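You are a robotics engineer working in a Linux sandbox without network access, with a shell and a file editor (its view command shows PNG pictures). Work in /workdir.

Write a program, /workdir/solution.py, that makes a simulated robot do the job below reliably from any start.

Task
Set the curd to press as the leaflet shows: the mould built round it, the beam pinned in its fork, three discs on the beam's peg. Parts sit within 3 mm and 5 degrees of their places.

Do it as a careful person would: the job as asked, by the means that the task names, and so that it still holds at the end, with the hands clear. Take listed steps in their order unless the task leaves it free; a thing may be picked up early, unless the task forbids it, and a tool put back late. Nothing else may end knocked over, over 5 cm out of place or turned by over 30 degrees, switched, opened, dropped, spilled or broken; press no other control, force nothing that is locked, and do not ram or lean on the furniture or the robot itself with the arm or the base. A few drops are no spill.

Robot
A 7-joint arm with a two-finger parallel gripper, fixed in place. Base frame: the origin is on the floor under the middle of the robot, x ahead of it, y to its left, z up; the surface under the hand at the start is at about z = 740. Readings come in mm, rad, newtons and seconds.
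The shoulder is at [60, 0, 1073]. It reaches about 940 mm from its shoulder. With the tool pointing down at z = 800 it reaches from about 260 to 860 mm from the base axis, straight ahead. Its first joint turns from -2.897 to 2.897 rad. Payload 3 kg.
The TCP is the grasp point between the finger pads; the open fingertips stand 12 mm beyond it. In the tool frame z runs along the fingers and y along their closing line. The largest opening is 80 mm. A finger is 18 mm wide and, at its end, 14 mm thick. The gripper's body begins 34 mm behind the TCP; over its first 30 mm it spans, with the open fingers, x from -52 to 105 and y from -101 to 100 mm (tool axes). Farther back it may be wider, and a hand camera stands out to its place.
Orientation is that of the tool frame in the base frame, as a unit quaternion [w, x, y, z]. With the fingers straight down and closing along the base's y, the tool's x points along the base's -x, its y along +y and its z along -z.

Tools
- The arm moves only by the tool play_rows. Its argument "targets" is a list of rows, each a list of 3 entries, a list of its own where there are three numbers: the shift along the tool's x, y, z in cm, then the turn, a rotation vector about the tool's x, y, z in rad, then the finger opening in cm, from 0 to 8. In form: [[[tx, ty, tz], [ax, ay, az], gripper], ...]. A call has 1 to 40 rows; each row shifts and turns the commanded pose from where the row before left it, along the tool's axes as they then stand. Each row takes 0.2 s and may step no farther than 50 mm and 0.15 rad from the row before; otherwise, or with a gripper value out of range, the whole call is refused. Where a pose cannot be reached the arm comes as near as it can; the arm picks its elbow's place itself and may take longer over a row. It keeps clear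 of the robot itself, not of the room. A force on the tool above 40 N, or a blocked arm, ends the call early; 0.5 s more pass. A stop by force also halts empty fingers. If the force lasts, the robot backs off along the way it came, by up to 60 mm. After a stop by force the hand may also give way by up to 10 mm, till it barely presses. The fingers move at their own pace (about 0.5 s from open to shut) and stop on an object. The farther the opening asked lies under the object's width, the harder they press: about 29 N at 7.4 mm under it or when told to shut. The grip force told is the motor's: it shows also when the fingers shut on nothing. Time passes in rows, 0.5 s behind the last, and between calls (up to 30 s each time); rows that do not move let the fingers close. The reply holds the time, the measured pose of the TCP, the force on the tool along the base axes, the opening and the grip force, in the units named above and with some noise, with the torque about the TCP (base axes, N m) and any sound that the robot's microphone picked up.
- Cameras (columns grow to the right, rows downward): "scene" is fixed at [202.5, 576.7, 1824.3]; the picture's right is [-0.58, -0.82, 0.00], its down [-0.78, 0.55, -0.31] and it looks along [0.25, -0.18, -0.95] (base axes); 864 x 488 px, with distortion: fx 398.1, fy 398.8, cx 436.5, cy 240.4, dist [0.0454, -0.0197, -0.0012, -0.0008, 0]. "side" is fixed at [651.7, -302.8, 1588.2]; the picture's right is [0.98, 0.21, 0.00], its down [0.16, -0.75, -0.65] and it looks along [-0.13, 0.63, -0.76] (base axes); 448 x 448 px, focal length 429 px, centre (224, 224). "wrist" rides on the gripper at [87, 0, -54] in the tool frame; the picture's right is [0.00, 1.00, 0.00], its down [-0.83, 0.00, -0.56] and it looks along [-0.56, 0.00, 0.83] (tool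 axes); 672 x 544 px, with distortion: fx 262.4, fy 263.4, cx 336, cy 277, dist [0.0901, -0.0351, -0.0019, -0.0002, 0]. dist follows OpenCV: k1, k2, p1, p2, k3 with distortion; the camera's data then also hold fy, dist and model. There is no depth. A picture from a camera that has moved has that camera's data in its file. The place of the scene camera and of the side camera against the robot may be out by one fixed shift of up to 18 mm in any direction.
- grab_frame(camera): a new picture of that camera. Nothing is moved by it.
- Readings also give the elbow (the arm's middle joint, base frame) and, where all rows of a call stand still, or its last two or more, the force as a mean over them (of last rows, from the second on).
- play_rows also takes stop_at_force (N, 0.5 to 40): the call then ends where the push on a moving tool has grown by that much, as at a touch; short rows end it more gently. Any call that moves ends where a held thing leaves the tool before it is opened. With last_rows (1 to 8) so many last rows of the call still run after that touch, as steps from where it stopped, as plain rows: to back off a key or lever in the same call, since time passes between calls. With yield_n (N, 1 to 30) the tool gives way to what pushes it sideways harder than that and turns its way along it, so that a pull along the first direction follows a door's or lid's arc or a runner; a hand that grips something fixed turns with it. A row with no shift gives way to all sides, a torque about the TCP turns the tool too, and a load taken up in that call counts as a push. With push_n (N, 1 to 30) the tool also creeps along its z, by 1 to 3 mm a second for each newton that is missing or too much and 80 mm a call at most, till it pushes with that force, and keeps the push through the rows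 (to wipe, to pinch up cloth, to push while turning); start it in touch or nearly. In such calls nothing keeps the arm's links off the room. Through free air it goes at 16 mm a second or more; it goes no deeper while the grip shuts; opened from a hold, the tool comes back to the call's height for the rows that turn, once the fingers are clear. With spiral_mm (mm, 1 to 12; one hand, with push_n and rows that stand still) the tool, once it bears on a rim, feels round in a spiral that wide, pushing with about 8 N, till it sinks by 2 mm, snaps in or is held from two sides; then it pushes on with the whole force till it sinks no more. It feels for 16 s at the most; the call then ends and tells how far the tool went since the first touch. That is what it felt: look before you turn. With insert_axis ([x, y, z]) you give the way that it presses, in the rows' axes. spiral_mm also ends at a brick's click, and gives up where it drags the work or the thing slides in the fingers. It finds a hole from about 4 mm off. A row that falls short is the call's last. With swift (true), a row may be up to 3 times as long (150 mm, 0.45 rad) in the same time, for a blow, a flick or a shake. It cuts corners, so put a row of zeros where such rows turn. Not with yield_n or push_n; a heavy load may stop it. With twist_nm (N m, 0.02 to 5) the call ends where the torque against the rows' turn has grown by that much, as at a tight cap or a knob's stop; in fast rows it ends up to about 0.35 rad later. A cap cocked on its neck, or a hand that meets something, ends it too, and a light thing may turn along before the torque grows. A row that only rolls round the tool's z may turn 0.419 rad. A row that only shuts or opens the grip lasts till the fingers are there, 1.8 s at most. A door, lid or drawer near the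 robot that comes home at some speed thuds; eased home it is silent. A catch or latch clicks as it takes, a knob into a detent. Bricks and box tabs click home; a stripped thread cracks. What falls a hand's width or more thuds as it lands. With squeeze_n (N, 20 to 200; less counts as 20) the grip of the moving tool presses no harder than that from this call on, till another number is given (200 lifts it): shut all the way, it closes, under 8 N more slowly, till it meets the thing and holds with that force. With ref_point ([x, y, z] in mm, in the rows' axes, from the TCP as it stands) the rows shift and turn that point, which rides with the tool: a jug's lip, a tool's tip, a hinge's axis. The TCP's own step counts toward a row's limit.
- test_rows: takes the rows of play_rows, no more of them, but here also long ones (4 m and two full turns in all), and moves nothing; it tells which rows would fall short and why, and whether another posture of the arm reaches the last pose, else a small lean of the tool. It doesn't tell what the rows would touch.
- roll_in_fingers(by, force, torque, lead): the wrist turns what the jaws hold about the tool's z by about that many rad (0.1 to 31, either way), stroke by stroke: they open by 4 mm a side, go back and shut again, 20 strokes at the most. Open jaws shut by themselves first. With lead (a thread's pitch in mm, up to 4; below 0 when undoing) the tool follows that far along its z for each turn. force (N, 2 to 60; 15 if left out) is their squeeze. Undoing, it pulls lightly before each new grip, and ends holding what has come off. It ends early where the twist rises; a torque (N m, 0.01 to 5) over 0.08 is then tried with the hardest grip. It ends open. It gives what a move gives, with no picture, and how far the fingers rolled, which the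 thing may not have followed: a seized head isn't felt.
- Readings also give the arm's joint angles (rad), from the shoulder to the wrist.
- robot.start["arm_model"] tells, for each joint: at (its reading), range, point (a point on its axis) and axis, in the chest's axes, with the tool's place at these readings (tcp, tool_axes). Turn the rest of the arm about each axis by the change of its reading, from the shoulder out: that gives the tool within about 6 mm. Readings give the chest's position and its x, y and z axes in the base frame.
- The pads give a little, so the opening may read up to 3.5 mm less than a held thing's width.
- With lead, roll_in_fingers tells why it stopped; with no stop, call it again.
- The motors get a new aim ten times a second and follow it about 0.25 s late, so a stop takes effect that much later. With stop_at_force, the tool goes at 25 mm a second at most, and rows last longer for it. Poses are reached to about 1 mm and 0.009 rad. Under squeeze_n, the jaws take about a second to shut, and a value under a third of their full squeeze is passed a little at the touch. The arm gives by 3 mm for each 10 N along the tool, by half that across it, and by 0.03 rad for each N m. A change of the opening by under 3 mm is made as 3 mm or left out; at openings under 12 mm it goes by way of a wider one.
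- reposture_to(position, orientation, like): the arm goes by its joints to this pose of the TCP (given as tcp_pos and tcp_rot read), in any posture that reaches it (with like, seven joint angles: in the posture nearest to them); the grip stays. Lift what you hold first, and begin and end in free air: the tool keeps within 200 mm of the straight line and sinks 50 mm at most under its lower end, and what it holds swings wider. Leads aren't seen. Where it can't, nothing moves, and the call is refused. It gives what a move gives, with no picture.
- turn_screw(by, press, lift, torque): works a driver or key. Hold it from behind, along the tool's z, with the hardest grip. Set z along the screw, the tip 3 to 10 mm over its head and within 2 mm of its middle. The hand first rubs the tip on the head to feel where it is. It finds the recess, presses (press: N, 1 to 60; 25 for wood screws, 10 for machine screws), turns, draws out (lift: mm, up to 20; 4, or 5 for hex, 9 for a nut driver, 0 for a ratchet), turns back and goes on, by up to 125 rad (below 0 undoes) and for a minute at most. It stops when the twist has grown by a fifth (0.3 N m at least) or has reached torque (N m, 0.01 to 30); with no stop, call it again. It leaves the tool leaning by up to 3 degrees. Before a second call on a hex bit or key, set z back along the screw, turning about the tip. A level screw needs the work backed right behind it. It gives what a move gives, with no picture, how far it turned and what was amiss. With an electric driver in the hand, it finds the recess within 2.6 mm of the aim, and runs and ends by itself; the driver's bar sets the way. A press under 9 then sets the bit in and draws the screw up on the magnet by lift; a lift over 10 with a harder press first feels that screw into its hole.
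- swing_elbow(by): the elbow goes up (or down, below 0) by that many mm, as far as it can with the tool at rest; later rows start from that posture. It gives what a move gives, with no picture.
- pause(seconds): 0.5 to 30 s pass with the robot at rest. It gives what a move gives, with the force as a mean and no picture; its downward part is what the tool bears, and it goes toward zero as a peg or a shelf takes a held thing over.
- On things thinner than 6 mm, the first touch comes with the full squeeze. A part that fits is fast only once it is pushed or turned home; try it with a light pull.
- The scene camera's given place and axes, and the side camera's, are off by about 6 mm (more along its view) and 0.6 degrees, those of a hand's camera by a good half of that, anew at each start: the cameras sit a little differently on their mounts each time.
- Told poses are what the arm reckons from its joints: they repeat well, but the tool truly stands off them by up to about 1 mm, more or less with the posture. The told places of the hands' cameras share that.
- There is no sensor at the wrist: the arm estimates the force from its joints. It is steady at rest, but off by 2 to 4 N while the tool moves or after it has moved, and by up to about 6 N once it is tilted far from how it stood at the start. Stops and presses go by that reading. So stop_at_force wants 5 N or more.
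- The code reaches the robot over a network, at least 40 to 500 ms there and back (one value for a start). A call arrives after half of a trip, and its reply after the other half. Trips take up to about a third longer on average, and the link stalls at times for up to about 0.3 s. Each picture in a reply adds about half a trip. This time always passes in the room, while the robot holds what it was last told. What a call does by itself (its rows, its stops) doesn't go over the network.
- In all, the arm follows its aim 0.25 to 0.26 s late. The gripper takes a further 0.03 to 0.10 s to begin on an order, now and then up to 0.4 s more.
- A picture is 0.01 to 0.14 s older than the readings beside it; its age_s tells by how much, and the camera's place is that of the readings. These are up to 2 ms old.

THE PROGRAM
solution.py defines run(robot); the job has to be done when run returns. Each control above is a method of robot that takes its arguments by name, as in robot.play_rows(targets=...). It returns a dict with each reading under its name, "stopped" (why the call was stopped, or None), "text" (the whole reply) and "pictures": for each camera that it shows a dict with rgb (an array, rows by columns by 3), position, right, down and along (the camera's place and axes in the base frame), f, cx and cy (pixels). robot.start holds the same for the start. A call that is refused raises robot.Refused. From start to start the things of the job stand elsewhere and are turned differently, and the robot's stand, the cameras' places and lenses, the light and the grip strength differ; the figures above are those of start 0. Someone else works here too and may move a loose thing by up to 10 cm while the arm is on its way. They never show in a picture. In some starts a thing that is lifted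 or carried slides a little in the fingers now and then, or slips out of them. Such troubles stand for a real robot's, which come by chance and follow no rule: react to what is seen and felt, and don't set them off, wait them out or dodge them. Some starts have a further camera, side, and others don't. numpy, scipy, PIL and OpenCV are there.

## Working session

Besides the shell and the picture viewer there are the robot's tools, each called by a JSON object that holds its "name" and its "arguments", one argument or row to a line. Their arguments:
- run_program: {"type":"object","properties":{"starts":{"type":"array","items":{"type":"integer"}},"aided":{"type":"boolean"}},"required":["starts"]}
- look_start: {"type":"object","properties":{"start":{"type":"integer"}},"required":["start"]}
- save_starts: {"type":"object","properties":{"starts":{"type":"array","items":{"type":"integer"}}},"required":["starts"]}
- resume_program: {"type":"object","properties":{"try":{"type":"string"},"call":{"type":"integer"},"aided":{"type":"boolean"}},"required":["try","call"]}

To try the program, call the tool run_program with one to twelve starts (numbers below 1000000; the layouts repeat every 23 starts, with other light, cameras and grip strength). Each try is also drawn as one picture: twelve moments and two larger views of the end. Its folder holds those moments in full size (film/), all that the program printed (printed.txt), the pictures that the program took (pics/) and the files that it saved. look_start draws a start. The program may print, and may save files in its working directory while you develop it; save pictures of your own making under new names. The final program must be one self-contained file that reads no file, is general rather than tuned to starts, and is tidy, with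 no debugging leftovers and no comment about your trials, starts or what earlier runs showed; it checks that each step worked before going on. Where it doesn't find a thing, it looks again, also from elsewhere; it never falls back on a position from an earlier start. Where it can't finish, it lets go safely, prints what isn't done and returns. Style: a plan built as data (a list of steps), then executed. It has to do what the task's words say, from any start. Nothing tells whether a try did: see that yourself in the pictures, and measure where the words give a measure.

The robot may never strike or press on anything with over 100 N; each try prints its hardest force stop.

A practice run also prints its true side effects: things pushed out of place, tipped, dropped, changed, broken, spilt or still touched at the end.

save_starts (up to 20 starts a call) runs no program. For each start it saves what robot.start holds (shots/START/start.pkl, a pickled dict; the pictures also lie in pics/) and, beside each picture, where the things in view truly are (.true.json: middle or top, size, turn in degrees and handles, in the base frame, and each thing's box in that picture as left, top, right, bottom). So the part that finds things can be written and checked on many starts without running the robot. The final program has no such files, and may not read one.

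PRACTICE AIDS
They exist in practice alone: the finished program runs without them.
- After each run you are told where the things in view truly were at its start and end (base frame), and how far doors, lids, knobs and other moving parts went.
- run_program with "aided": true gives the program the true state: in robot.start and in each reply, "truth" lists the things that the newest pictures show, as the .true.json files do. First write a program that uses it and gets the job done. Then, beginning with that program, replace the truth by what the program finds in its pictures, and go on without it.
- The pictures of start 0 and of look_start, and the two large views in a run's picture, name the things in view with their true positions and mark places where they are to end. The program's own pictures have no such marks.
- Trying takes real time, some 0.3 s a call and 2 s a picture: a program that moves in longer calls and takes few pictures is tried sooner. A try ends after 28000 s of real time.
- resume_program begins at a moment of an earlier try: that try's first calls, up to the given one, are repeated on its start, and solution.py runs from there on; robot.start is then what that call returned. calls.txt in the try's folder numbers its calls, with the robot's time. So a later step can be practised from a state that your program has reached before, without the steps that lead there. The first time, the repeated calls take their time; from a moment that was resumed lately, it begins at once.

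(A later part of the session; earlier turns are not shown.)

```bash
cd /workdir && ls && wc -l src/*.py && cat build.sh
```

```text
base.py
build.sh
cam.py
collect.py
cstat.py
dev.py
leaf.py
meas.pkl
meas.py
meas2.pkl
meas2.py
mont.py
pics
runs
shots
solution.py
src
start0
t_find.py
t_plan.py
tr.py
v
  212 src/a_geo.py
   97 src/b_parts.py
  243 src/c_view.py
  146 src/d_find.py
  157 src/e_arm.py
  162 src/f_plan.py
  146 src/g_room.py
  182 src/h_job.py
 1345 total
#!/bin/sh
cd /workdir; cat src/[a-h]_*.py $@ > solution.py; python3 -c "import ast;ast.parse(open('solution.py').read())" && wc -l solution.py
```

```bash
cd /workdir && cat src/a_geo.py src/b_parts.py
```

```text
import cv2
import numpy as np
from scipy.spatial.transform import Rotation

# ---------------------------------------------------------------- poses (4 x 4 matrices, mm and rad)


def unit(v):
    v = np.asarray(v, float)
    return v / np.maximum(np.linalg.norm(v, axis=-1, keepdims=True), 1e-12)


def wrap(angle, period=2 * np.pi):
    return (angle + period / 2) % period - period / 2


def frame(pos=(0, 0, 0), rot=(0, 0, 0)):
    """Pose from a position and a rotation vector or matrix."""
    T = np.eye(4)
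    rot = np.asarray(rot, float)
    T[:3, :3] = rot if rot.ndim == 2 else cv2.Rodrigues(rot)[0]
    T[:3, 3] = pos
    return T


def flat(x, y, z, yaw=0.0):
    return frame((x, y, z), (0, 0, yaw))


def inv(T):
    return frame(-T[:3, :3].T @ T[:3, 3], T[:3, :3].T)


def apply(T, points):
    return np.asarray(points, float) @ T[:3, :3].T + T[:3, 3]


def rotvec(R):
    return Rotation.from_matrix(R[:3, :3]).as_rotvec()


def yaw_of(T):
    return np.arctan2(T[1, 0] - T[0, 1], T[0, 0] + T[1, 1])


def shifted(T, by):
    return frame(T[:3, 3] + by, T[:3, :3])


def raised(T, dz):
    return shifted(T, (0, 0, dz))


def nudged(T, step):
    """T moved by step[:3] and turned about its own origin by step[3:], both in the outer axes."""
    return frame(T[:3, 3] + step[:3], frame(rot=step[3:])[:3, :3] @ T[:3, :3])


def offset(T, ref):
    """The step by which ref has to be nudged to become T."""
    return np.r_[T[:3, 3] - ref[:3, 3], rotvec(T[:3, :3] @ ref[:3, :3].T)]


# ---------------------------------------------------------------- shapes


class Round:
    """A cylinder or cone from `foot` along a coordinate axis."""

    def __init__(self, foot, length, radius, top_radius=None, axis=2):
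        self.foot, self.length = np.array(foot, float), length
        self.radii = (radius, radius if top_radius is None else top_radius)
        self.axis, self.u, self.v = np.roll(np.eye(3), -axis, 0)

    def depth(self, P):
        """Signed distance, below zero inside."""
        d = P - self.foot
        h = d @ self.axis
        radius = np.interp(h, (0, self.length), self.radii)
        return outside(np.stack([np.hypot(d @ self.u, d @ self.v) - radius,
                                 np.abs(h - self.length / 2) - self.length / 2], -1))

    def rims(self):
        """Points, tangents and two cross directions of both end circles."""
        for h, radius in zip((0, self.length), self.radii):
            a = np.linspace(0, 2 * np.pi, int(np.clip(round(radius / 2) * 6, 24, 72)), endpoint=False)
            out = np.outer(np.cos(a), self.u) + np.outer(np.sin(a), self.v)
            yield self.foot + h * self.axis + radius * out, np.cross(self.axis, out), out, self.axis + 0 * out

    def outline(self, eye):
        """Points and tangents of the two side lines seen from `eye`."""
        d = eye - self.foot
        radius, slope = self.radii[0], (self.radii[1] - self.radii[0]) / self.length
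        ratio = (radius + slope * (d @ self.axis)) / max(np.hypot(d @ self.u, d @ self.v), 1e-6)
        h = np.linspace(0.1, 0.9, int(self.length / 2.5) + 2) * self.length
        for side in (-1, 1) if abs(ratio) < 1 else ():
            a = np.arctan2(d @ self.v, d @ self.u) + side * np.arccos(ratio)
            out = np.cos(a) * self.u + np.sin(a) * self.v
            line = self.axis + slope * out
            yield self.foot + radius * out + np.outer(h, line), unit(line) + 0 * h[:, None]

    def entry(self, eye, rays, shrink):
        """Where each ray enters and leaves, in ray lengths."""
        e = eye - self.foot
        eu, ev, eh = e @ self.u, e @ self.v, e @ self.axis
        du, dv, dh = rays @ self.u, rays @ self.v, rays @ self.axis + 1e-9
        a, b = du * du + dv * dv + 1e-9, eu * du + ev * dv
        disc = b * b - a * (eu * eu + ev * ev - (min(self.radii) - shrink) ** 2)
        root = np.sqrt(np.maximum(disc, 0))
        h0, h1 = (shrink - eh) / dh, (self.length - shrink - eh) / dh
        return (np.maximum((-b - root) / a, np.minimum(h0, h1)),
                np.where(disc > 0, np.minimum((root - b) / a, np.maximum(h0, h1)), -np.inf))


def outside(q):
    return np.linalg.norm(np.maximum(q, 0), axis=-1) + np.minimum(q.max(-1), 0)


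class Shape:
    """Boxes (x0, x1, y0, y1, z0, z1) and rounds, less round holes."""

    def __init__(self, boxes=(), rounds=(), holes=(), spacing=3.0):
        spans = np.sort(np.array(boxes, float).reshape(-1, 3, 2), 2)
        self.lo, self.hi = spans[:, :, 0], spans[:, :, 1]
        self.rounds, self.holes, self.spacing = list(rounds), list(holes), spacing
        lines = list(self.lines())
        P, tangent, u, v = (np.vstack(part) for part in zip(*lines))
        line = np.concatenate([np.full(len(found[0]), i) for i, found in enumerate(lines)])
        filled = sum(self.depth(P + 0.2 * (a * u + b * v)) < 0 for a in (-1, 1) for b in (-1, 1))
        sharp = filled % 2 == 1
        self.points, self.tangents, self.line = P[sharp], tangent[sharp], line[sharp]
        self.convex = filled[sharp] == 1
        self.bounds = np.array([P.min(0), P.max(0)])
        self.centre = self.bounds.mean(0)
        self.radius = np.linalg.norm(P - self.centre, axis=1).max()

    def lines(self):
        for lo, hi in zip(self.lo, self.hi):
            for k in range(3):
                along, u, v = np.roll(np.eye(3), -k, 0)
                n = max(2, int(round((hi[k] - lo[k]) / self.spacing)))
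                steps = (np.arange(n)[:, None] + 0.5) / n * along
                for corner in (0 * u, u, v, u + v):
                    yield lo + (steps + corner) * (hi - lo), along + 0 * steps, u + 0 * steps, v + 0 * steps
        for piece in self.rounds + self.holes:
            yield from piece.rims()

    def depth(self, P, solid=False):
        """Signed distance of points from the surface, below zero inside; `solid` fills the holes."""
        d = np.full(len(P), np.inf)
        if len(self.lo):
            d = outside(np.abs(P[:, None] - (self.lo + self.hi) / 2) - (self.hi - self.lo) / 2).min(1)
        for piece in self.rounds:
            d = np.minimum(d, piece.depth(P))
        for hole in () if solid else self.holes:
            d = np.maximum(d, -hole.depth(P))
        return d

    def edges(self, eye):
        """Points, tangents, line numbers and convexity of all creases and of the outlines seen from `eye`."""
        parts = [(self.points, self.tangents, self.line, self.convex)]
        for piece in self.rounds:
            for P, tangent in piece.outline(eye):
                parts.append((P, tangent, np.full(len(P), 1000 + len(parts)), np.ones(len(P), bool)))
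        return [np.concatenate(part) for part in zip(*parts)]

    def hit(self, eye, rays, shrink=0.0):
        """How many ray lengths from `eye` each ray meets the shape; inf where it misses."""
        first = np.full(len(rays), np.inf)
        aim = self.centre - eye
        near = np.flatnonzero((unit(rays) @ aim) ** 2 > aim @ aim - self.radius ** 2)
        rays, spans = rays[near], []
        for lo, hi in zip(self.lo + shrink, self.hi - shrink):
            a, b = (lo - eye)[:, None] / (rays.T + 1e-9), (hi - eye)[:, None] / (rays.T + 1e-9)
            spans.append((np.minimum(a, b).max(0), np.maximum(a, b).min(0)))
        spans += [piece.entry(eye, rays, shrink) for piece in self.rounds]
        for enter, leave in spans:
            first[near] = np.minimum(first[near], np.where((enter < leave) & (enter > 0), enter, np.inf))
        return first


class Group:
    """Several shapes that keep their places to each other, in the frame `pose`."""

    def __init__(self, bodies, pose):
        self.parts = [(shape, inv(pose) @ T) for shape, T in bodies]

    def edges(self, eye):
        found = []
        for i, (shape, T) in enumerate(self.parts):
            P, tangents, line, convex = shape.edges(apply(inv(T), eye))
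            found.append((apply(T, P), tangents @ T[:3, :3].T, line + 2000 * i, convex))
        return [np.concatenate(part) for part in zip(*found)]

    def hit(self, eye, rays, shrink=0.0):
        return np.min([shape.hit(apply(inv(T), eye), rays @ T[:3, :3], shrink) for shape, T in self.parts], 0)


def gap(shape, pose, other, other_pose, far):
    """The least distance between two shapes, below zero if they overlap; at most `far`."""
    apart = pose[:3, :3] @ shape.centre + pose[:3, 3] - other_pose[:3, :3] @ other.centre - other_pose[:3, 3]
    if apart @ apart > (shape.radius + other.radius + far) ** 2:
        return far
    T = inv(other_pose) @ pose
    for a, b, into in ((shape, other, T), (other, shape, inv(T))):
        P = apply(into, a.points)
        P = P[((P > b.bounds[0] - far) & (P < b.bounds[1] + far)).all(1)]
        if len(P):
            far = min(far, b.depth(P, solid=True).min())
    return far


# ---------------------------------------------------------------- the kit
# The press's frame has its origin on the table under the middle of the plinth, x from the post toward
# the discs and y away from the beaker. A part's frame is turned as the part lies in the finished press.


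def both(box, axis):
    """A box and its mirror image."""
    mirror = list(box)
    mirror[2 * axis], mirror[2 * axis + 1] = -box[2 * axis + 1], -box[2 * axis]
    return [box, tuple(mirror)]


class Kind:
    """A sort of thing. It looks the same after 1 / `symmetry` of a turn (None: any); `patch` has its colour."""

    def __init__(self, name, shape, colour, symmetry=1, patch=None):
        self.name, self.shape, self.colour, self.patch = name, shape, colour, patch or shape
        self.round, self.symmetry = symmetry is None, symmetry or 1
        low, high = self.patch.bounds
        P = np.random.default_rng(0).uniform(low, high, (4000, 3))
        self.core = P[self.patch.depth(P, solid=True) < -1][:150]


TABLE_Z = 740.0
PLINTH_Z, RECESS_Y, RECESS_Z = 56.0, -93.6, 9.0
HINGE = np.array([-160.2, 0, 185.2])
FORK_HALF, FORK_TOP = 20.3, 203.0
GROOVE_X, GROOVE_Z, FLOOR_Z, SLOT_Y = 49.0, 5.5, 12.2, 32.0
CURD_H, LID_H, SPIGOT_H, PEG_H, DISC_H = 44.0, 30.0, 12.5, 42.3, 12.0
BEAM_H, BEAM_HOLE, BEAM_PEG_X, BEAM_PEG_H = 21.8, np.array([-145.0, 0, 11.0]), 140.0, 45.5
PIN_HEAD, PIN_SHANK = 17.0, 45.0
RACK_SLOTS, RACK_FLOOR = (-57, -19, 19, 57), 6.0
CRADLE, REST_HOLE = flat(30, -25, 22), np.array([-25.0, 0, 18.0])

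PRESS = Kind("press", Shape(
    [(-189.8, 100, -125, 70, 0, 13.8), (-81.8, 81.8, -61.8, 61.8, 13.8, PLINTH_Z),
     *both((76, 81.8, -61.8, 61.8, PLINTH_Z, 62.4), 0), (-76, 76, 56, 61.8, PLINTH_Z, 62.4),
     *both((20.5, 76, -61.8, -56, PLINTH_Z, 62.4), 0), (-178, -142.3, -FORK_HALF, FORK_HALF, 13.8, 172.5),
     *both((-178, -142.3, 8.7, FORK_HALF, 172.5, FORK_TOP), 1)],
    [Round((x, y, 13.8), 0.6, 3.8) for x in (-178, 90) for y in (-113, 58)],
    [Round((0, RECESS_Y, RECESS_Z), 13.8 - RECESS_Z, 23.7),
     Round(HINGE - (0, FORK_HALF, 0), 2 * FORK_HALF, 4.2, axis=1)], spacing=4.0), "wood")
BEAKER = Kind("beaker", Shape([], [Round((0, 0, 0), 44, 21.8, 26)], [Round((0, 0, 3), 41, 19.8, 23.5)]), "blue", None)
DRAIN = Kind("drain board", Shape(
    [(-75, 75, -55, 55, 0, GROOVE_Z), (-44.6, 44.6, -49, 49, GROOVE_Z, FLOOR_Z),
     *both((53.4, 69, -49, 49, GROOVE_Z, FLOOR_Z), 0), *both((69, 75, -55, 55, GROOVE_Z, 24.2), 0),
     (-69, 69, 49, 55, GROOVE_Z, 24.2), *both((9, 69, -55, -49, GROOVE_Z, 24.2), 0),
     (-9, 9, -55, -49, GROOVE_Z, FLOOR_Z), (-9, 9, -77.8, -55, 4, 10.4),
     *both((9, 13, -77.8, -55, 4, 18.3), 0)]), "pine")
SHORT = Kind("short board", Shape(
    [(-45, 45, -4, 4, 0, 35.8), (-27.45, 27.45, -4, 4, 35.8, 66.2), *both((36.55, 45, -4, 4, 35.8, 66.2), 0)],
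    spacing=2.0), "brown", 2)
LONG = Kind("long board", Shape(
    [(-63, 63, -4, 4, 30, 59.3), (-44.5, 44.5, -4, 4, 0, 30), *both((53.5, 63, -4, 4, 0, 30), 0)],
    spacing=2.0), "pine", 2)
CURD = Kind("curd", Shape([(-41.5, 41.5, -24.5, 24.5, 0, 41.5)]), "cloth", 2)
LID = Kind("pressing board", Shape([(-44, 44, -27, 27, 0, 12)], [Round((0, 0, 12), LID_H - 12, 14)],
                                   [Round((0, 0, 16), LID_H - 16, 7.2)]), "pine", 2)
PEG = Kind("pressing peg", Shape([], [Round((0, 0, 0), SPIGOT_H, 5.8),
                                      Round((0, 0, SPIGOT_H), PEG_H - SPIGOT_H, 10.8)]), "brown", None)
BEAM = Kind("beam", Shape([(-160, 160, -8, 8, 0, BEAM_H)],
                          [Round((BEAM_PEG_X, 0, BEAM_H), BEAM_PEG_H - 4, 5),
                           Round((BEAM_PEG_X, 0, BEAM_H + BEAM_PEG_H - 4), 4, 4.9, 3.6)],
                          [Round(BEAM_HOLE - (0, 8, 0), 16, 4.3, axis=1)]), "pine")
PIN = Kind("hinge pin", Shape([], [Round((0, -PIN_HEAD, 0), PIN_HEAD, 9.4, axis=1),
                                   Round((0, 0, 0), PIN_SHANK - 3, 3.8, axis=1),
                                   Round((0, PIN_SHANK - 3, 0), 3, 3.7, 2.2, axis=1)]), "red",
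           patch=Shape([], [Round((0, -PIN_HEAD, 0), PIN_HEAD, 9.4, axis=1)]))
DISC = Kind("disc", Shape([], [Round((0, 0, 0), DISC_H, 25.9)], [Round((0, 0, 0), DISC_H, 6)]), "iron", None)
RACK = Kind("board rack", Shape(
    [(-72, 72, -71.4, 71.4, 0, RACK_FLOOR), *both((64.3, 72, -71.4, 71.4, RACK_FLOOR, 19.3), 0),
     (-64.3, 64.3, -14.1, 14.1, RACK_FLOOR, 19.3), *both((-64.3, 64.3, 23.9, 52.1, RACK_FLOOR, 19.3), 1),
     *both((-64.3, 64.3, 61.9, 71.4, RACK_FLOOR, 19.3), 1)], spacing=4.0), "wood", 2)
REST = Kind("pin rest", Shape(
    [(-50, 50, -22, 22, 0, 17.8), (21.2, 25.1, -22, 22, 17.8, 23.7), (34.9, 38.8, -22, 22, 17.8, 23.7),
     (25.3, 34.7, -43.7, -22, 0, 12.7)], [], [Round(REST_HOLE - (0, 0, 13), 12.8, 8)]), "brown")
LEAFLET = Kind("leaflet", Shape([(-211, 211, 0, 3, 0, 300)], spacing=10.0), "paper")
LEAFLET_LEAN = frame((0, 0, 3), (-0.52, 0, 0))
CONTENTS = {RACK: [(kind, flat(0, y, RACK_FLOOR)) for kind, y in zip((SHORT, SHORT, LONG, LONG), RACK_SLOTS)],
            REST: [(PIN, CRADLE)]}


class Body:
    """A thing in the room with its believed pose."""

    def __init__(self, kind, pose):
        self.kind, self.shape, self.pose = kind, kind.shape, pose
        self.built = kind is PRESS

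    def __iter__(self):
        return iter((self.shape, self.pose))

    @property
    def middle(self):
        return apply(self.pose, self.shape.centre)
```

```bash
cd /workdir && cat src/c_view.py src/d_find.py
```

```text
# ---------------------------------------------------------------- pictures and model fits

CAMERA = frame((87, 0, -54), Rotation.from_matrix(
    [[0, -0.8267, -0.5627], [1, 0, 0], [0, -0.5627, 0.8267]]).as_matrix())
FINGER = Shape([(-9.5, 9.5, 0, 14.5, -8, 12), (-10.5, 10.5, 1, 20, -20, -8), (-11.5, 11.5, 1, 27, -35, -20)],
               spacing=4.0)
FINGER_MASK = Shape([(-10.7, 10.7, -1.5, 15.5, -10, 12.8), (-12, 12, 0, 22, -24, -6), (-13.5, 13.5, 0, 31, -40, -19)])
PALM = Shape([(-19, 19, -102, 102, -48, -34), (-24, 24, -102, 102, -70, -48), (-29, 29, -102, 102, -104, -70),
              (-40, 40, -90, 90, -150, -104), (-52, -19, -16.5, 16.5, -84, -45), (73, 110, -13, 13, -86, -48),
              (29, 73, -7, 7, -104, -68)], spacing=7.0)
PALM_MASK = Shape([(-19, 19.5, -103, 103, -100, -33)])
HALF_TURN = flat(0, 0, 0, np.pi)
EDGE_FLOOR = 0.02

# Each colour as ranges of warmth (log red over blue), greenness and log brightness, relative to the table's.
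ANY = (-9, 9)
COLOURS = {
    "table": ((-0.2, 0.16), (-0.06, 0.06), ANY),
    "blue": ((-9, -0.22), ANY, ANY),
    "wood": ((0.48, 9), (-0.15, 0.115), ANY),
    "pine": ((0.56, 9), (0.022, 0.115), ANY),
    "brown": ((0.42, 9), (-0.15, 0.02), (-9, 0.1)),
    "cloth": ((0.3, 0.62), (0.022, 0.1), (-0.75, 9)),
    "iron": ((0.15, 0.42), (-0.045, 0.03), (-9, -0.22)),
    "red": ((0.5, 9), (-9, -0.19), ANY),
    "paper": ((0.2, 0.55), (-0.04, 0.04), (-0.3, 9)),
}
COLOUR_BLUR = (0.08, 0.02, 0.15)


def hand_bodies(tool, width, palm=PALM, finger=FINGER):
    return [(palm, tool)] + [(finger, tool @ side @ flat(0, width / 2, 0)) for side in (np.eye(4), HALF_TURN)]


def table_colour(views):
    """Log colour of the table: the bluest large area of the pictures."""
    logs = np.log(np.vstack([view.rgb[::6, ::6].reshape(-1, 3) for view in views]) + 8)
    blueness = logs[:, 2] - logs[:, 0]
    return np.median(logs[np.abs(blueness - np.percentile(blueness, 90)) < 0.08], axis=0)


class View:
    """One picture with its camera. `mount` is the camera's true pose in the frame it is told to have."""

    def __init__(self, picture, width=None, mount=None, table=None):
        self.rgb = cv2.GaussianBlur(np.asarray(picture["rgb"], np.float32), (0, 0), 0.6)
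        axes = np.array([picture[k] for k in ("right", "down", "along")], float).T
        self.told = frame(picture["position"], Rotation.from_matrix(axes).as_matrix())
        self.focal = np.array([picture["f"], picture.get("fy", picture["f"])], float)
        self.middle = np.array([picture["cx"], picture["cy"]], float) - 0.5
        self.dist = np.array(picture.get("dist", np.zeros(5)), float)
        self.size = np.array(self.rgb.shape[1::-1])
        self.width, self.tool = width, self.told @ inv(CAMERA)
        self.hand = [] if width is None else hand_bodies(self.tool, width, PALM_MASK, FINGER_MASK)
        self.table, self.maps = table, {}
        self.set_mount(np.eye(4) if mount is None else mount)

    def set_mount(self, mount):
        self.pose = self.told @ mount
        self.eye = self.pose[:3, 3]

    def correct(self, skew):
        """Move the camera and the hand from where they were told to be to where they are."""
        self.pose, self.tool = skew @ self.pose, skew @ self.tool
        self.eye, self.hand = self.pose[:3, 3], [(shape, skew @ T) for shape, T in self.hand]

    def project(self, P):
        """Pixels of points; points behind or far beside the camera land far outside the picture."""
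        local = (P - self.eye) @ self.pose[:3, :3]
        xy = local[..., :2] / np.maximum(local[..., 2:], 1e-3)
        x, y = xy[..., 0], xy[..., 1]
        r2 = np.minimum(x * x + y * y, 3.0)
        k1, k2, p1, p2, k3 = self.dist
        gain = 1 + r2 * (k1 + r2 * (k2 + r2 * k3))
        x, y = np.clip(x, -9, 9), np.clip(y, -9, 9)
        bent = np.stack([x * gain + 2 * p1 * x * y + p2 * (r2 + 2 * x * x),
                         y * gain + 2 * p2 * x * y + p1 * (r2 + 2 * y * y)], -1)
        return bent * self.focal + self.middle

    def rays(self, pixels):
        norm = (np.asarray(pixels, float).reshape(-1, 1, 2) - self.middle) / self.focal
        xy = cv2.undistortPoints(norm, np.eye(3), self.dist).reshape(-1, 2)
        return np.c_[xy, np.ones(len(xy))] @ self.pose[:3, :3].T

    def inside(self, pixels, margin=4):
        return ((pixels > margin) & (pixels < self.size - 1 - margin)).all(-1)

    def sample(self, pixels, image=None):
        """Interpolated values at an array of pixels."""
        image = self.rgb if image is None else image
        count = pixels[..., 0].size
        grid = np.zeros((-(-max(count, 1) // 1024) * 1024, 2), np.float32)
        grid[:count] = pixels.reshape(-1, 2)
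        values = cv2.remap(image, grid.reshape(-1, 1024, 2), None, cv2.INTER_LINEAR, borderMode=cv2.BORDER_REPLICATE)
        return values.reshape(len(grid), -1)[:count].reshape(pixels.shape[:-1] + image.shape[2:])

    def colour(self, name):
        """How well each pixel has the named colour, from 0 to 1."""
        if name not in self.maps:
            red, green, blue = cv2.split(np.log(cv2.GaussianBlur(self.rgb, (0, 0), 0.8) + 8) - np.float32(self.table))
            fit = np.ones_like(red)
            features = (red - blue, green - (red + blue) / 2, (red + green + blue) / 3)
            for value, (low, high), blur in zip(features, COLOURS[name], COLOUR_BLUR):
                fit *= np.clip(np.minimum(value - low, high - value) / blur + 0.5, 0, 1)
            self.maps[name] = fit
        return self.maps[name]

    def cover(self, bodies):
        """Mask of the pixels that the bodies or the hand cover."""
        grid = np.mgrid[1:self.size[0]:3, 1:self.size[1]:3].T
        rays, covered = self.rays(grid), np.zeros(grid[..., 0].size, bool)
        for shape, T in list(bodies) + self.hand:
            covered |= np.isfinite(shape.hit(apply(inv(T), self.eye), rays @ T[:3, :3], -1.5))
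        return cv2.resize(np.float32(covered).reshape(grid.shape[:2]), None, fx=3, fy=3)

    def sees(self, P, bodies):
        """Which points lie in the picture with none of the bodies, nor the hand, before them."""
        free = self.inside(self.project(P))
        for shape, T in list(bodies) + self.hand:
            ahead = np.flatnonzero(free)
            back = inv(T)
            free[ahead] = shape.hit(apply(back, self.eye), (P[ahead] - self.eye) @ T[:3, :3], 0.25) > 1
        return free

    def normals(self, P, tangents):
        """Pixels of edge points and the unit normals of the edges there."""
        pixels = self.project(P)
        along = unit(self.project(P + 0.1 * tangents) - pixels)
        return pixels, np.stack([-along[..., 1], along[..., 0]], -1)

    def contrast(self, pixels, normals, line, reach):
        """Edge strength across each point at half-pixel steps, pooled with its neighbours on the line."""
        steps = np.arange(-2 * reach - 2, 2 * reach + 3) / 2
        across = pixels[:, None] + steps[:, None] * normals[:, None]
        along = (normals[:, ::-1] * (1, -1))[:, None]
        profile = sum(self.sample(across + k * along) for k in (-1.2, 0, 1.2)) / 3
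        slope = profile[:, 2:] - profile[:, :-2]
        pooled, count = slope.copy(), np.ones(len(slope))
        joined = np.flatnonzero((line[1:] == line[:-1]) & (np.linalg.norm(np.diff(pixels, axis=0), axis=1) < 16))
        for a, b in ((joined, joined + 1), (joined + 1, joined)):
            pooled[a] += slope[b]
            count[a] += 1
        level = profile.mean((1, 2)) + 40
        return steps[1:-1], np.linalg.norm(pooled, axis=2) / (count * level)[:, None]

    def find_edges(self, pixels, normals, line, reach):
        """Offset (px) to the most likely picture edge along each normal, and a weight for it."""
        steps, strength = self.contrast(pixels, normals, line, reach)
        left, mid, right = strength[:, :-2], strength[:, 1:-1], strength[:, 2:]
        trust = np.clip(mid / EDGE_FLOOR - 1, 0, None)
        trust = np.where((mid >= left) & (mid > right), trust / (trust + 2), 0)
        best = (trust * np.exp(-0.5 * (steps[1:-1] / (0.6 * reach)) ** 2)).argmax(1)
        a, b, c, trust = (values[np.arange(len(best)), best] for values in (left, mid, right, trust))
        return steps[1:-1][best] + np.clip(0.25 * (a - c) / np.minimum(a - 2 * b + c, -1e-9), -0.25, 0.25), trust


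ON_TABLE = (20, 20, 0.7, 0.002, 0.002, 0.3)


def visible_edges(view, shape, pose, others):
    """The shape's edge points (in its own frame) that the view shows, with tangents, lines and weights."""
    P, tangents, line, convex = shape.edges(apply(inv(pose), view.eye))
    world = apply(pose, P)
    seen = view.sees(world, [(shape, pose), *others])
    seen &= np.abs((unit(world - view.eye) * (tangents @ pose[:3, :3].T)).sum(1)) < 0.97
    return P[seen], tangents[seen], line[seen], np.where(convex[seen], 1.0, 0.25)


def edge_terms(view, pose, edges, reach):
    """Places of the edge points, their misfits (px), weights, and the misfits' change per mm of shift."""
    P, tangents, line, weight = edges
    P = apply(pose, P)
    pixels, normals = view.normals(P, tangents @ pose[:3, :3].T)
    misfit, trust = view.find_edges(pixels, normals, line, reach)
    slope = ((view.project(P[:, None] + 0.05 * np.eye(3)) - pixels[:, None]) * normals[:, None]).sum(2) / 0.05
    return P, misfit, weight * trust / (1 + (misfit / (0.45 * reach)) ** 2) ** 2, slope


def refine(shape, start, views, others, spread=ON_TABLE, reaches=(6, 4, 3, 2, 2), axes=None, prior=None):
    """Fit a shape's edges to the pictures. `spread` is how far the pose may be from the prior, along `axes`."""
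    turn = np.kron(np.eye(2), np.eye(3) if axes is None else axes[:3, :3])
    stiffness = turn @ np.diag(1 / np.square(spread)) @ turn.T
    pose, prior, edges = start, start if prior is None else prior, []
    for i, reach in enumerate(reaches):
        if i in (0, len(reaches) - 2):
            edges = [visible_edges(view, shape, pose, others) for view in views]
        H, g = stiffness.copy(), -stiffness @ offset(pose, prior)
        for view, seen in zip(views, edges):
            if len(seen[0]) > 3:
                P, misfit, weight, slope = edge_terms(view, pose, seen, reach)
                J = np.c_[slope, np.cross(P - pose[:3, 3], slope)]
                H += J.T @ (J * weight[:, None])
                g += J.T @ (weight * misfit)
        pose = nudged(pose, np.linalg.solve(H, g))
    return pose


def support(shape, pose, views, others, slack=1.0):
    """The share of the shape's visible edges that the pictures confirm, and how many points were visible."""
    found = total = 0.0
    for view in views:
        P, tangents, line, weight = visible_edges(view, shape, pose, others)
        if len(P) > 3:
            pixels, normals = view.normals(apply(pose, P), tangents @ pose[:3, :3].T)
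            misfit, trust = view.find_edges(pixels, normals, line, int(slack) + 1)
            found += (weight * np.minimum(2 * trust, 1) * (np.abs(misfit) < slack)).sum()
            total += weight.sum()
    return found / max(total, 1), total


def colour_share(kind, pose, views, others):
    """The share of a thing's visible surface that has its colour, and how many points were visible."""
    shares = []
    for view in views:
        eye, rays = apply(inv(pose), view.eye), kind.core - apply(inv(pose), view.eye)
        surface = apply(pose, eye + rays * np.minimum(kind.patch.hit(eye, rays), 1)[:, None])
        surface = surface[view.sees(surface, [(kind.shape, pose), *others])]
        shares.extend(view.sample(view.project(surface), view.colour(kind.colour)))
    return (np.mean(shares) if shares else 0.0), len(shares)


def calibrate(shape, pose, views, others, mount):
    """Fit a fixed shape's pose together with the way the hand camera sits on its mount."""
    stiffness = np.diag(1 / np.square((20, 20, 0.15, 0.001, 0.001, 0.3, 3, 3, 3, 0.01, 0.01, 0.01)))
    prior = flat(*pose[:2, 3], TABLE_Z, yaw_of(pose))
    for reach in (8, 7, 6, 5, 4, 3, 3, 2, 2, 2):
        H, g = stiffness.copy(), -stiffness @ np.r_[offset(pose, prior), offset(mount, np.eye(4))]
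        for view in views:
            view.set_mount(mount)
            seen = visible_edges(view, shape, pose, others)
            if len(seen[0]) > 3:
                P, misfit, weight, slope = edge_terms(view, pose, seen, reach)
                local = slope @ view.pose[:3, :3]
                J = np.c_[slope, np.cross(P - pose[:3, 3], slope), -local, -np.cross(apply(inv(view.pose), P), local)]
                H += 0.2 * J.T @ (J * weight[:, None])
                g += 0.2 * J.T @ (weight * misfit)
        step = np.linalg.solve(H, g)
        pose, mount = nudged(pose, step[:6]), mount @ frame(step[6:9], step[9:])
    for view in views:
        view.set_mount(mount)
    return pose, mount


# ---------------------------------------------------------------- finding things

CELL = 2.5
UPRIGHT = np.eye(4)


class Search:
    """Looks for things in a set of views, inside a rectangle (x0, y0, x1, y1) of the table."""

    def __init__(self, views, area, known):
        self.views, self.known = views, []
        self.grid = np.stack(np.meshgrid(np.arange(area[0], area[2], CELL), np.arange(area[1], area[3], CELL)), -1)
        self.covers = [view.cover([]) for view in views]
        for body in known:
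            self.add(body)

    def add(self, body):
        """Take a thing as known, so that its pixels count for nothing else."""
        self.known.append(body)
        self.covers = [np.maximum(cover, view.cover([body])) for view, cover in zip(self.views, self.covers)]

    def plan_view(self, colour, heights):
        """Map of the columns that show the colour at all of the heights."""
        total, count = np.zeros(self.grid.shape[:2], np.float32), np.full(self.grid.shape[:2], 0.05, np.float32)
        coarse = np.float32(self.grid[::4, ::4])
        place = np.float32(np.stack(np.meshgrid(*[np.arange(n) / 4 for n in self.grid.shape[1::-1]]), -1))
        for view, cover in zip(self.views, self.covers):
            fit, free = 1.0, 1.0
            for z in heights:
                pixels = np.float32(view.project(np.dstack([coarse, np.full(coarse.shape[:2], z)])))
                pixels = cv2.remap(pixels, place, None, cv2.INTER_LINEAR, borderMode=cv2.BORDER_REPLICATE)
                fit = np.minimum(fit, cv2.remap(view.colour(colour), pixels, None, cv2.INTER_LINEAR))
                free = np.minimum(free, 1 - cv2.remap(cover, pixels, None, cv2.INTER_LINEAR, borderValue=1))
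            total += fit * free
            count += free
        return total / count

    def peaks(self, plan, weigh, radius, turns, number):
        """Best (score, x, y, yaw) of a template on the map; `weigh` gives it for points in its own frame."""
        half = int(radius / CELL) + 1
        cells = np.stack(np.meshgrid(*[np.arange(-half, half + 1) * CELL] * 2), -1)
        scores = np.array([cv2.filter2D(plan, -1, np.float32(weigh(cells @ flat(0, 0, 0, yaw)[:2, :2])),
                                        borderType=cv2.BORDER_CONSTANT) for yaw in turns])
        best, found = scores.max(0), []
        for _ in range(number):
            row, col = np.unravel_index(best.argmax(), best.shape)
            if best[row, col] < 0.25:
                break
            around = np.s_[max(row - 3, 0):row + 4, max(col - 3, 0):col + 4]
            local = scores[(slice(None),) + around].reshape(len(turns), -1)
            found.append([(top, *self.grid[around].reshape(-1, 2)[cell], yaw)
                          for top, cell, yaw in zip(local.max(1), local.argmax(1), turns)
                          if top > best[row, col] - 0.06])
            best[np.linalg.norm(self.grid - self.grid[row, col], axis=2) < 0.6 * radius] = 0
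        return found

    def guesses(self, kind, lie, level, number):
        """For each likely place, the poses in which the kind, lying as `lie` on `level`, fits the colours."""
        corners = apply(lie, kind.patch.points)
        middle = (corners.min(0) + corners.max(0))[:2] / 2
        radius = np.linalg.norm(corners[:, :2] - middle, axis=1).max() + 14
        steps = np.arange(-radius, radius, 1.5)
        cells = np.stack(np.meshgrid(steps, steps), -1).reshape(-1, 2) + middle
        heights = np.linspace(corners[:, 2].min() + 1, corners[:, 2].max() - 1, 24 if radius > 100 else 10)
        slices = np.array([kind.patch.depth(apply(inv(lie), np.c_[cells, np.full(len(cells), z)]), solid=True) < 0
                           for z in heights])
        wide = slices.sum(1) > 0.6 * slices.sum(1).max()
        print_ = np.uint8(slices[wide].any(0)).reshape(len(steps), -1)
        away = cv2.distanceTransform(1 - print_, cv2.DIST_L2, 3) * 1.5

        def weigh(P):
            gap = cv2.remap(away, np.float32((P + radius) / 1.5), None, cv2.INTER_LINEAR, borderValue=99)
            inner, halo = gap < 0.5, (gap > 3) & (gap < 11)
            return inner / inner.sum() - 0.8 * halo / halo.sum()

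        upright = abs(lie[2, 2]) > 0.99
        span = 2 * np.pi / (kind.symmetry if upright else 1)
        turns = [0.0] if kind.round and upright else np.linspace(0, span, int(span / min(8 / radius, 0.2)), False)
        plan = self.plan_view(kind.colour, level + heights[wide][[0, -1]])
        return [[flat(x, y, level, yaw) @ shifted(lie, (*-middle, 0)) for _, x, y, yaw in place]
                for place in self.peaks(plan, weigh, radius, turns, number)]

    def best_views(self, shape, pose, number=3):
        """The views that show the most of a thing, and from near."""
        P = apply(pose, shape.points[::len(shape.points) // 40 + 1])
        worth = [view.sees(P, self.known).mean() / np.linalg.norm(view.eye - P.mean(0)) for view in self.views]
        return [self.views[i] for i in np.argsort(worth)[::-1][:number]]

    def confirm(self, kind, poses, spread=ON_TABLE, contents=()):
        """Refine the most promising of the poses: (score from 0 to 1, pose). `contents` lie in the thing."""
        members = [(kind, UPRIGHT), *contents]
        shape = Group([(member.shape, T) for member, T in members], UPRIGHT) if contents else kind.shape
        views = self.best_views(kind.shape, poses[0])
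        if len(poses) > 4:
            poses = sorted(poses, key=lambda T: -support(shape, T, views[:2], self.known, 2.5)[0])[:4]
        found = []
        for pose in poses:
            pose = refine(shape, pose, views, self.known, spread)
            around = self.known + [(shape, pose)] * bool(contents)
            found.append((np.mean([evidence(member, pose @ T, views, around) for member, T in members]), pose))
        return max(found, key=lambda pair: pair[0])

    def candidates(self, kind, lies=(UPRIGHT,), level=TABLE_Z, number=3, contents=()):
        """All (score, pose) worth a look, the best first."""
        places = [poses for lie in lies for poses in self.guesses(kind, lie, level, number)]
        if contents:
            places = [poses + [T @ HALF_TURN for T in poses] for poses in places]
        return sorted((self.confirm(kind, poses, contents=contents) for poses in places), key=lambda pair: -pair[0])

    def polish(self, kind, pose):
        return best_fit(kind, pose, self.best_views(kind.shape, pose), self.known)

    def leaflet(self):
        """The leaflet by its lower edge: table before a straight line and at its ends, but none behind it."""
        def weigh(P):
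            x, y = np.abs(P[..., 0]), P[..., 1]
            inner, front = (x < 205) & (y > 4) & (y < 22), (x < 205) & (y < -6) & (y > -24)
            ends = (x > 220) & (x < 250) & (y > 0) & (y < 22)
            return 0.4 * front / front.sum() + 0.6 * ends / ends.sum() - inner / inner.sum()

        plan = self.plan_view("table", [TABLE_Z + 3])
        places = self.peaks(plan, weigh, 252, np.linspace(0, 2 * np.pi, 120, False), 3)
        found = [self.confirm(LEAFLET, [flat(x, y, TABLE_Z, yaw) @ LEAFLET_LEAN for _, x, y, yaw in place],
                              (30, 30, 3, 0.02, 0.02, 0.3)) for place in places]
        return sorted(found, key=lambda pair: -pair[0])


def evidence(kind, pose, views, others):
    """From 0 to 1: how well edges and colour in the views agree with the thing lying at this pose."""
    edges, count = support(kind.shape, pose, views, others, 2.5 if kind in (CURD, LEAFLET) else 1.0)
    return edges * colour_share(kind, pose, views, others)[0] * min(count / 20, 1)


def best_fit(kind, pose, views, others, spread=ON_TABLE, axes=None, step=6.0):
    """(evidence, pose) of the best fit from the pose and, unless that is plainly right, from beside it."""
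    best = (-1.0, pose)
    for dx, dy in ((0, 0), (1, 0), (-1, 0), (0, 1), (0, -1), (1, 1), (-1, 1), (1, -1), (-1, -1)):
        fit = refine(kind.shape, pose @ flat(dx * step, dy * step, 0), views, others, spread, axes=axes, prior=pose)
        score = evidence(kind, fit, views, others)
        if score > best[0] + 0.02:
            best = (score, fit)
        if best[0] > 0.85:
            break
    return best
```

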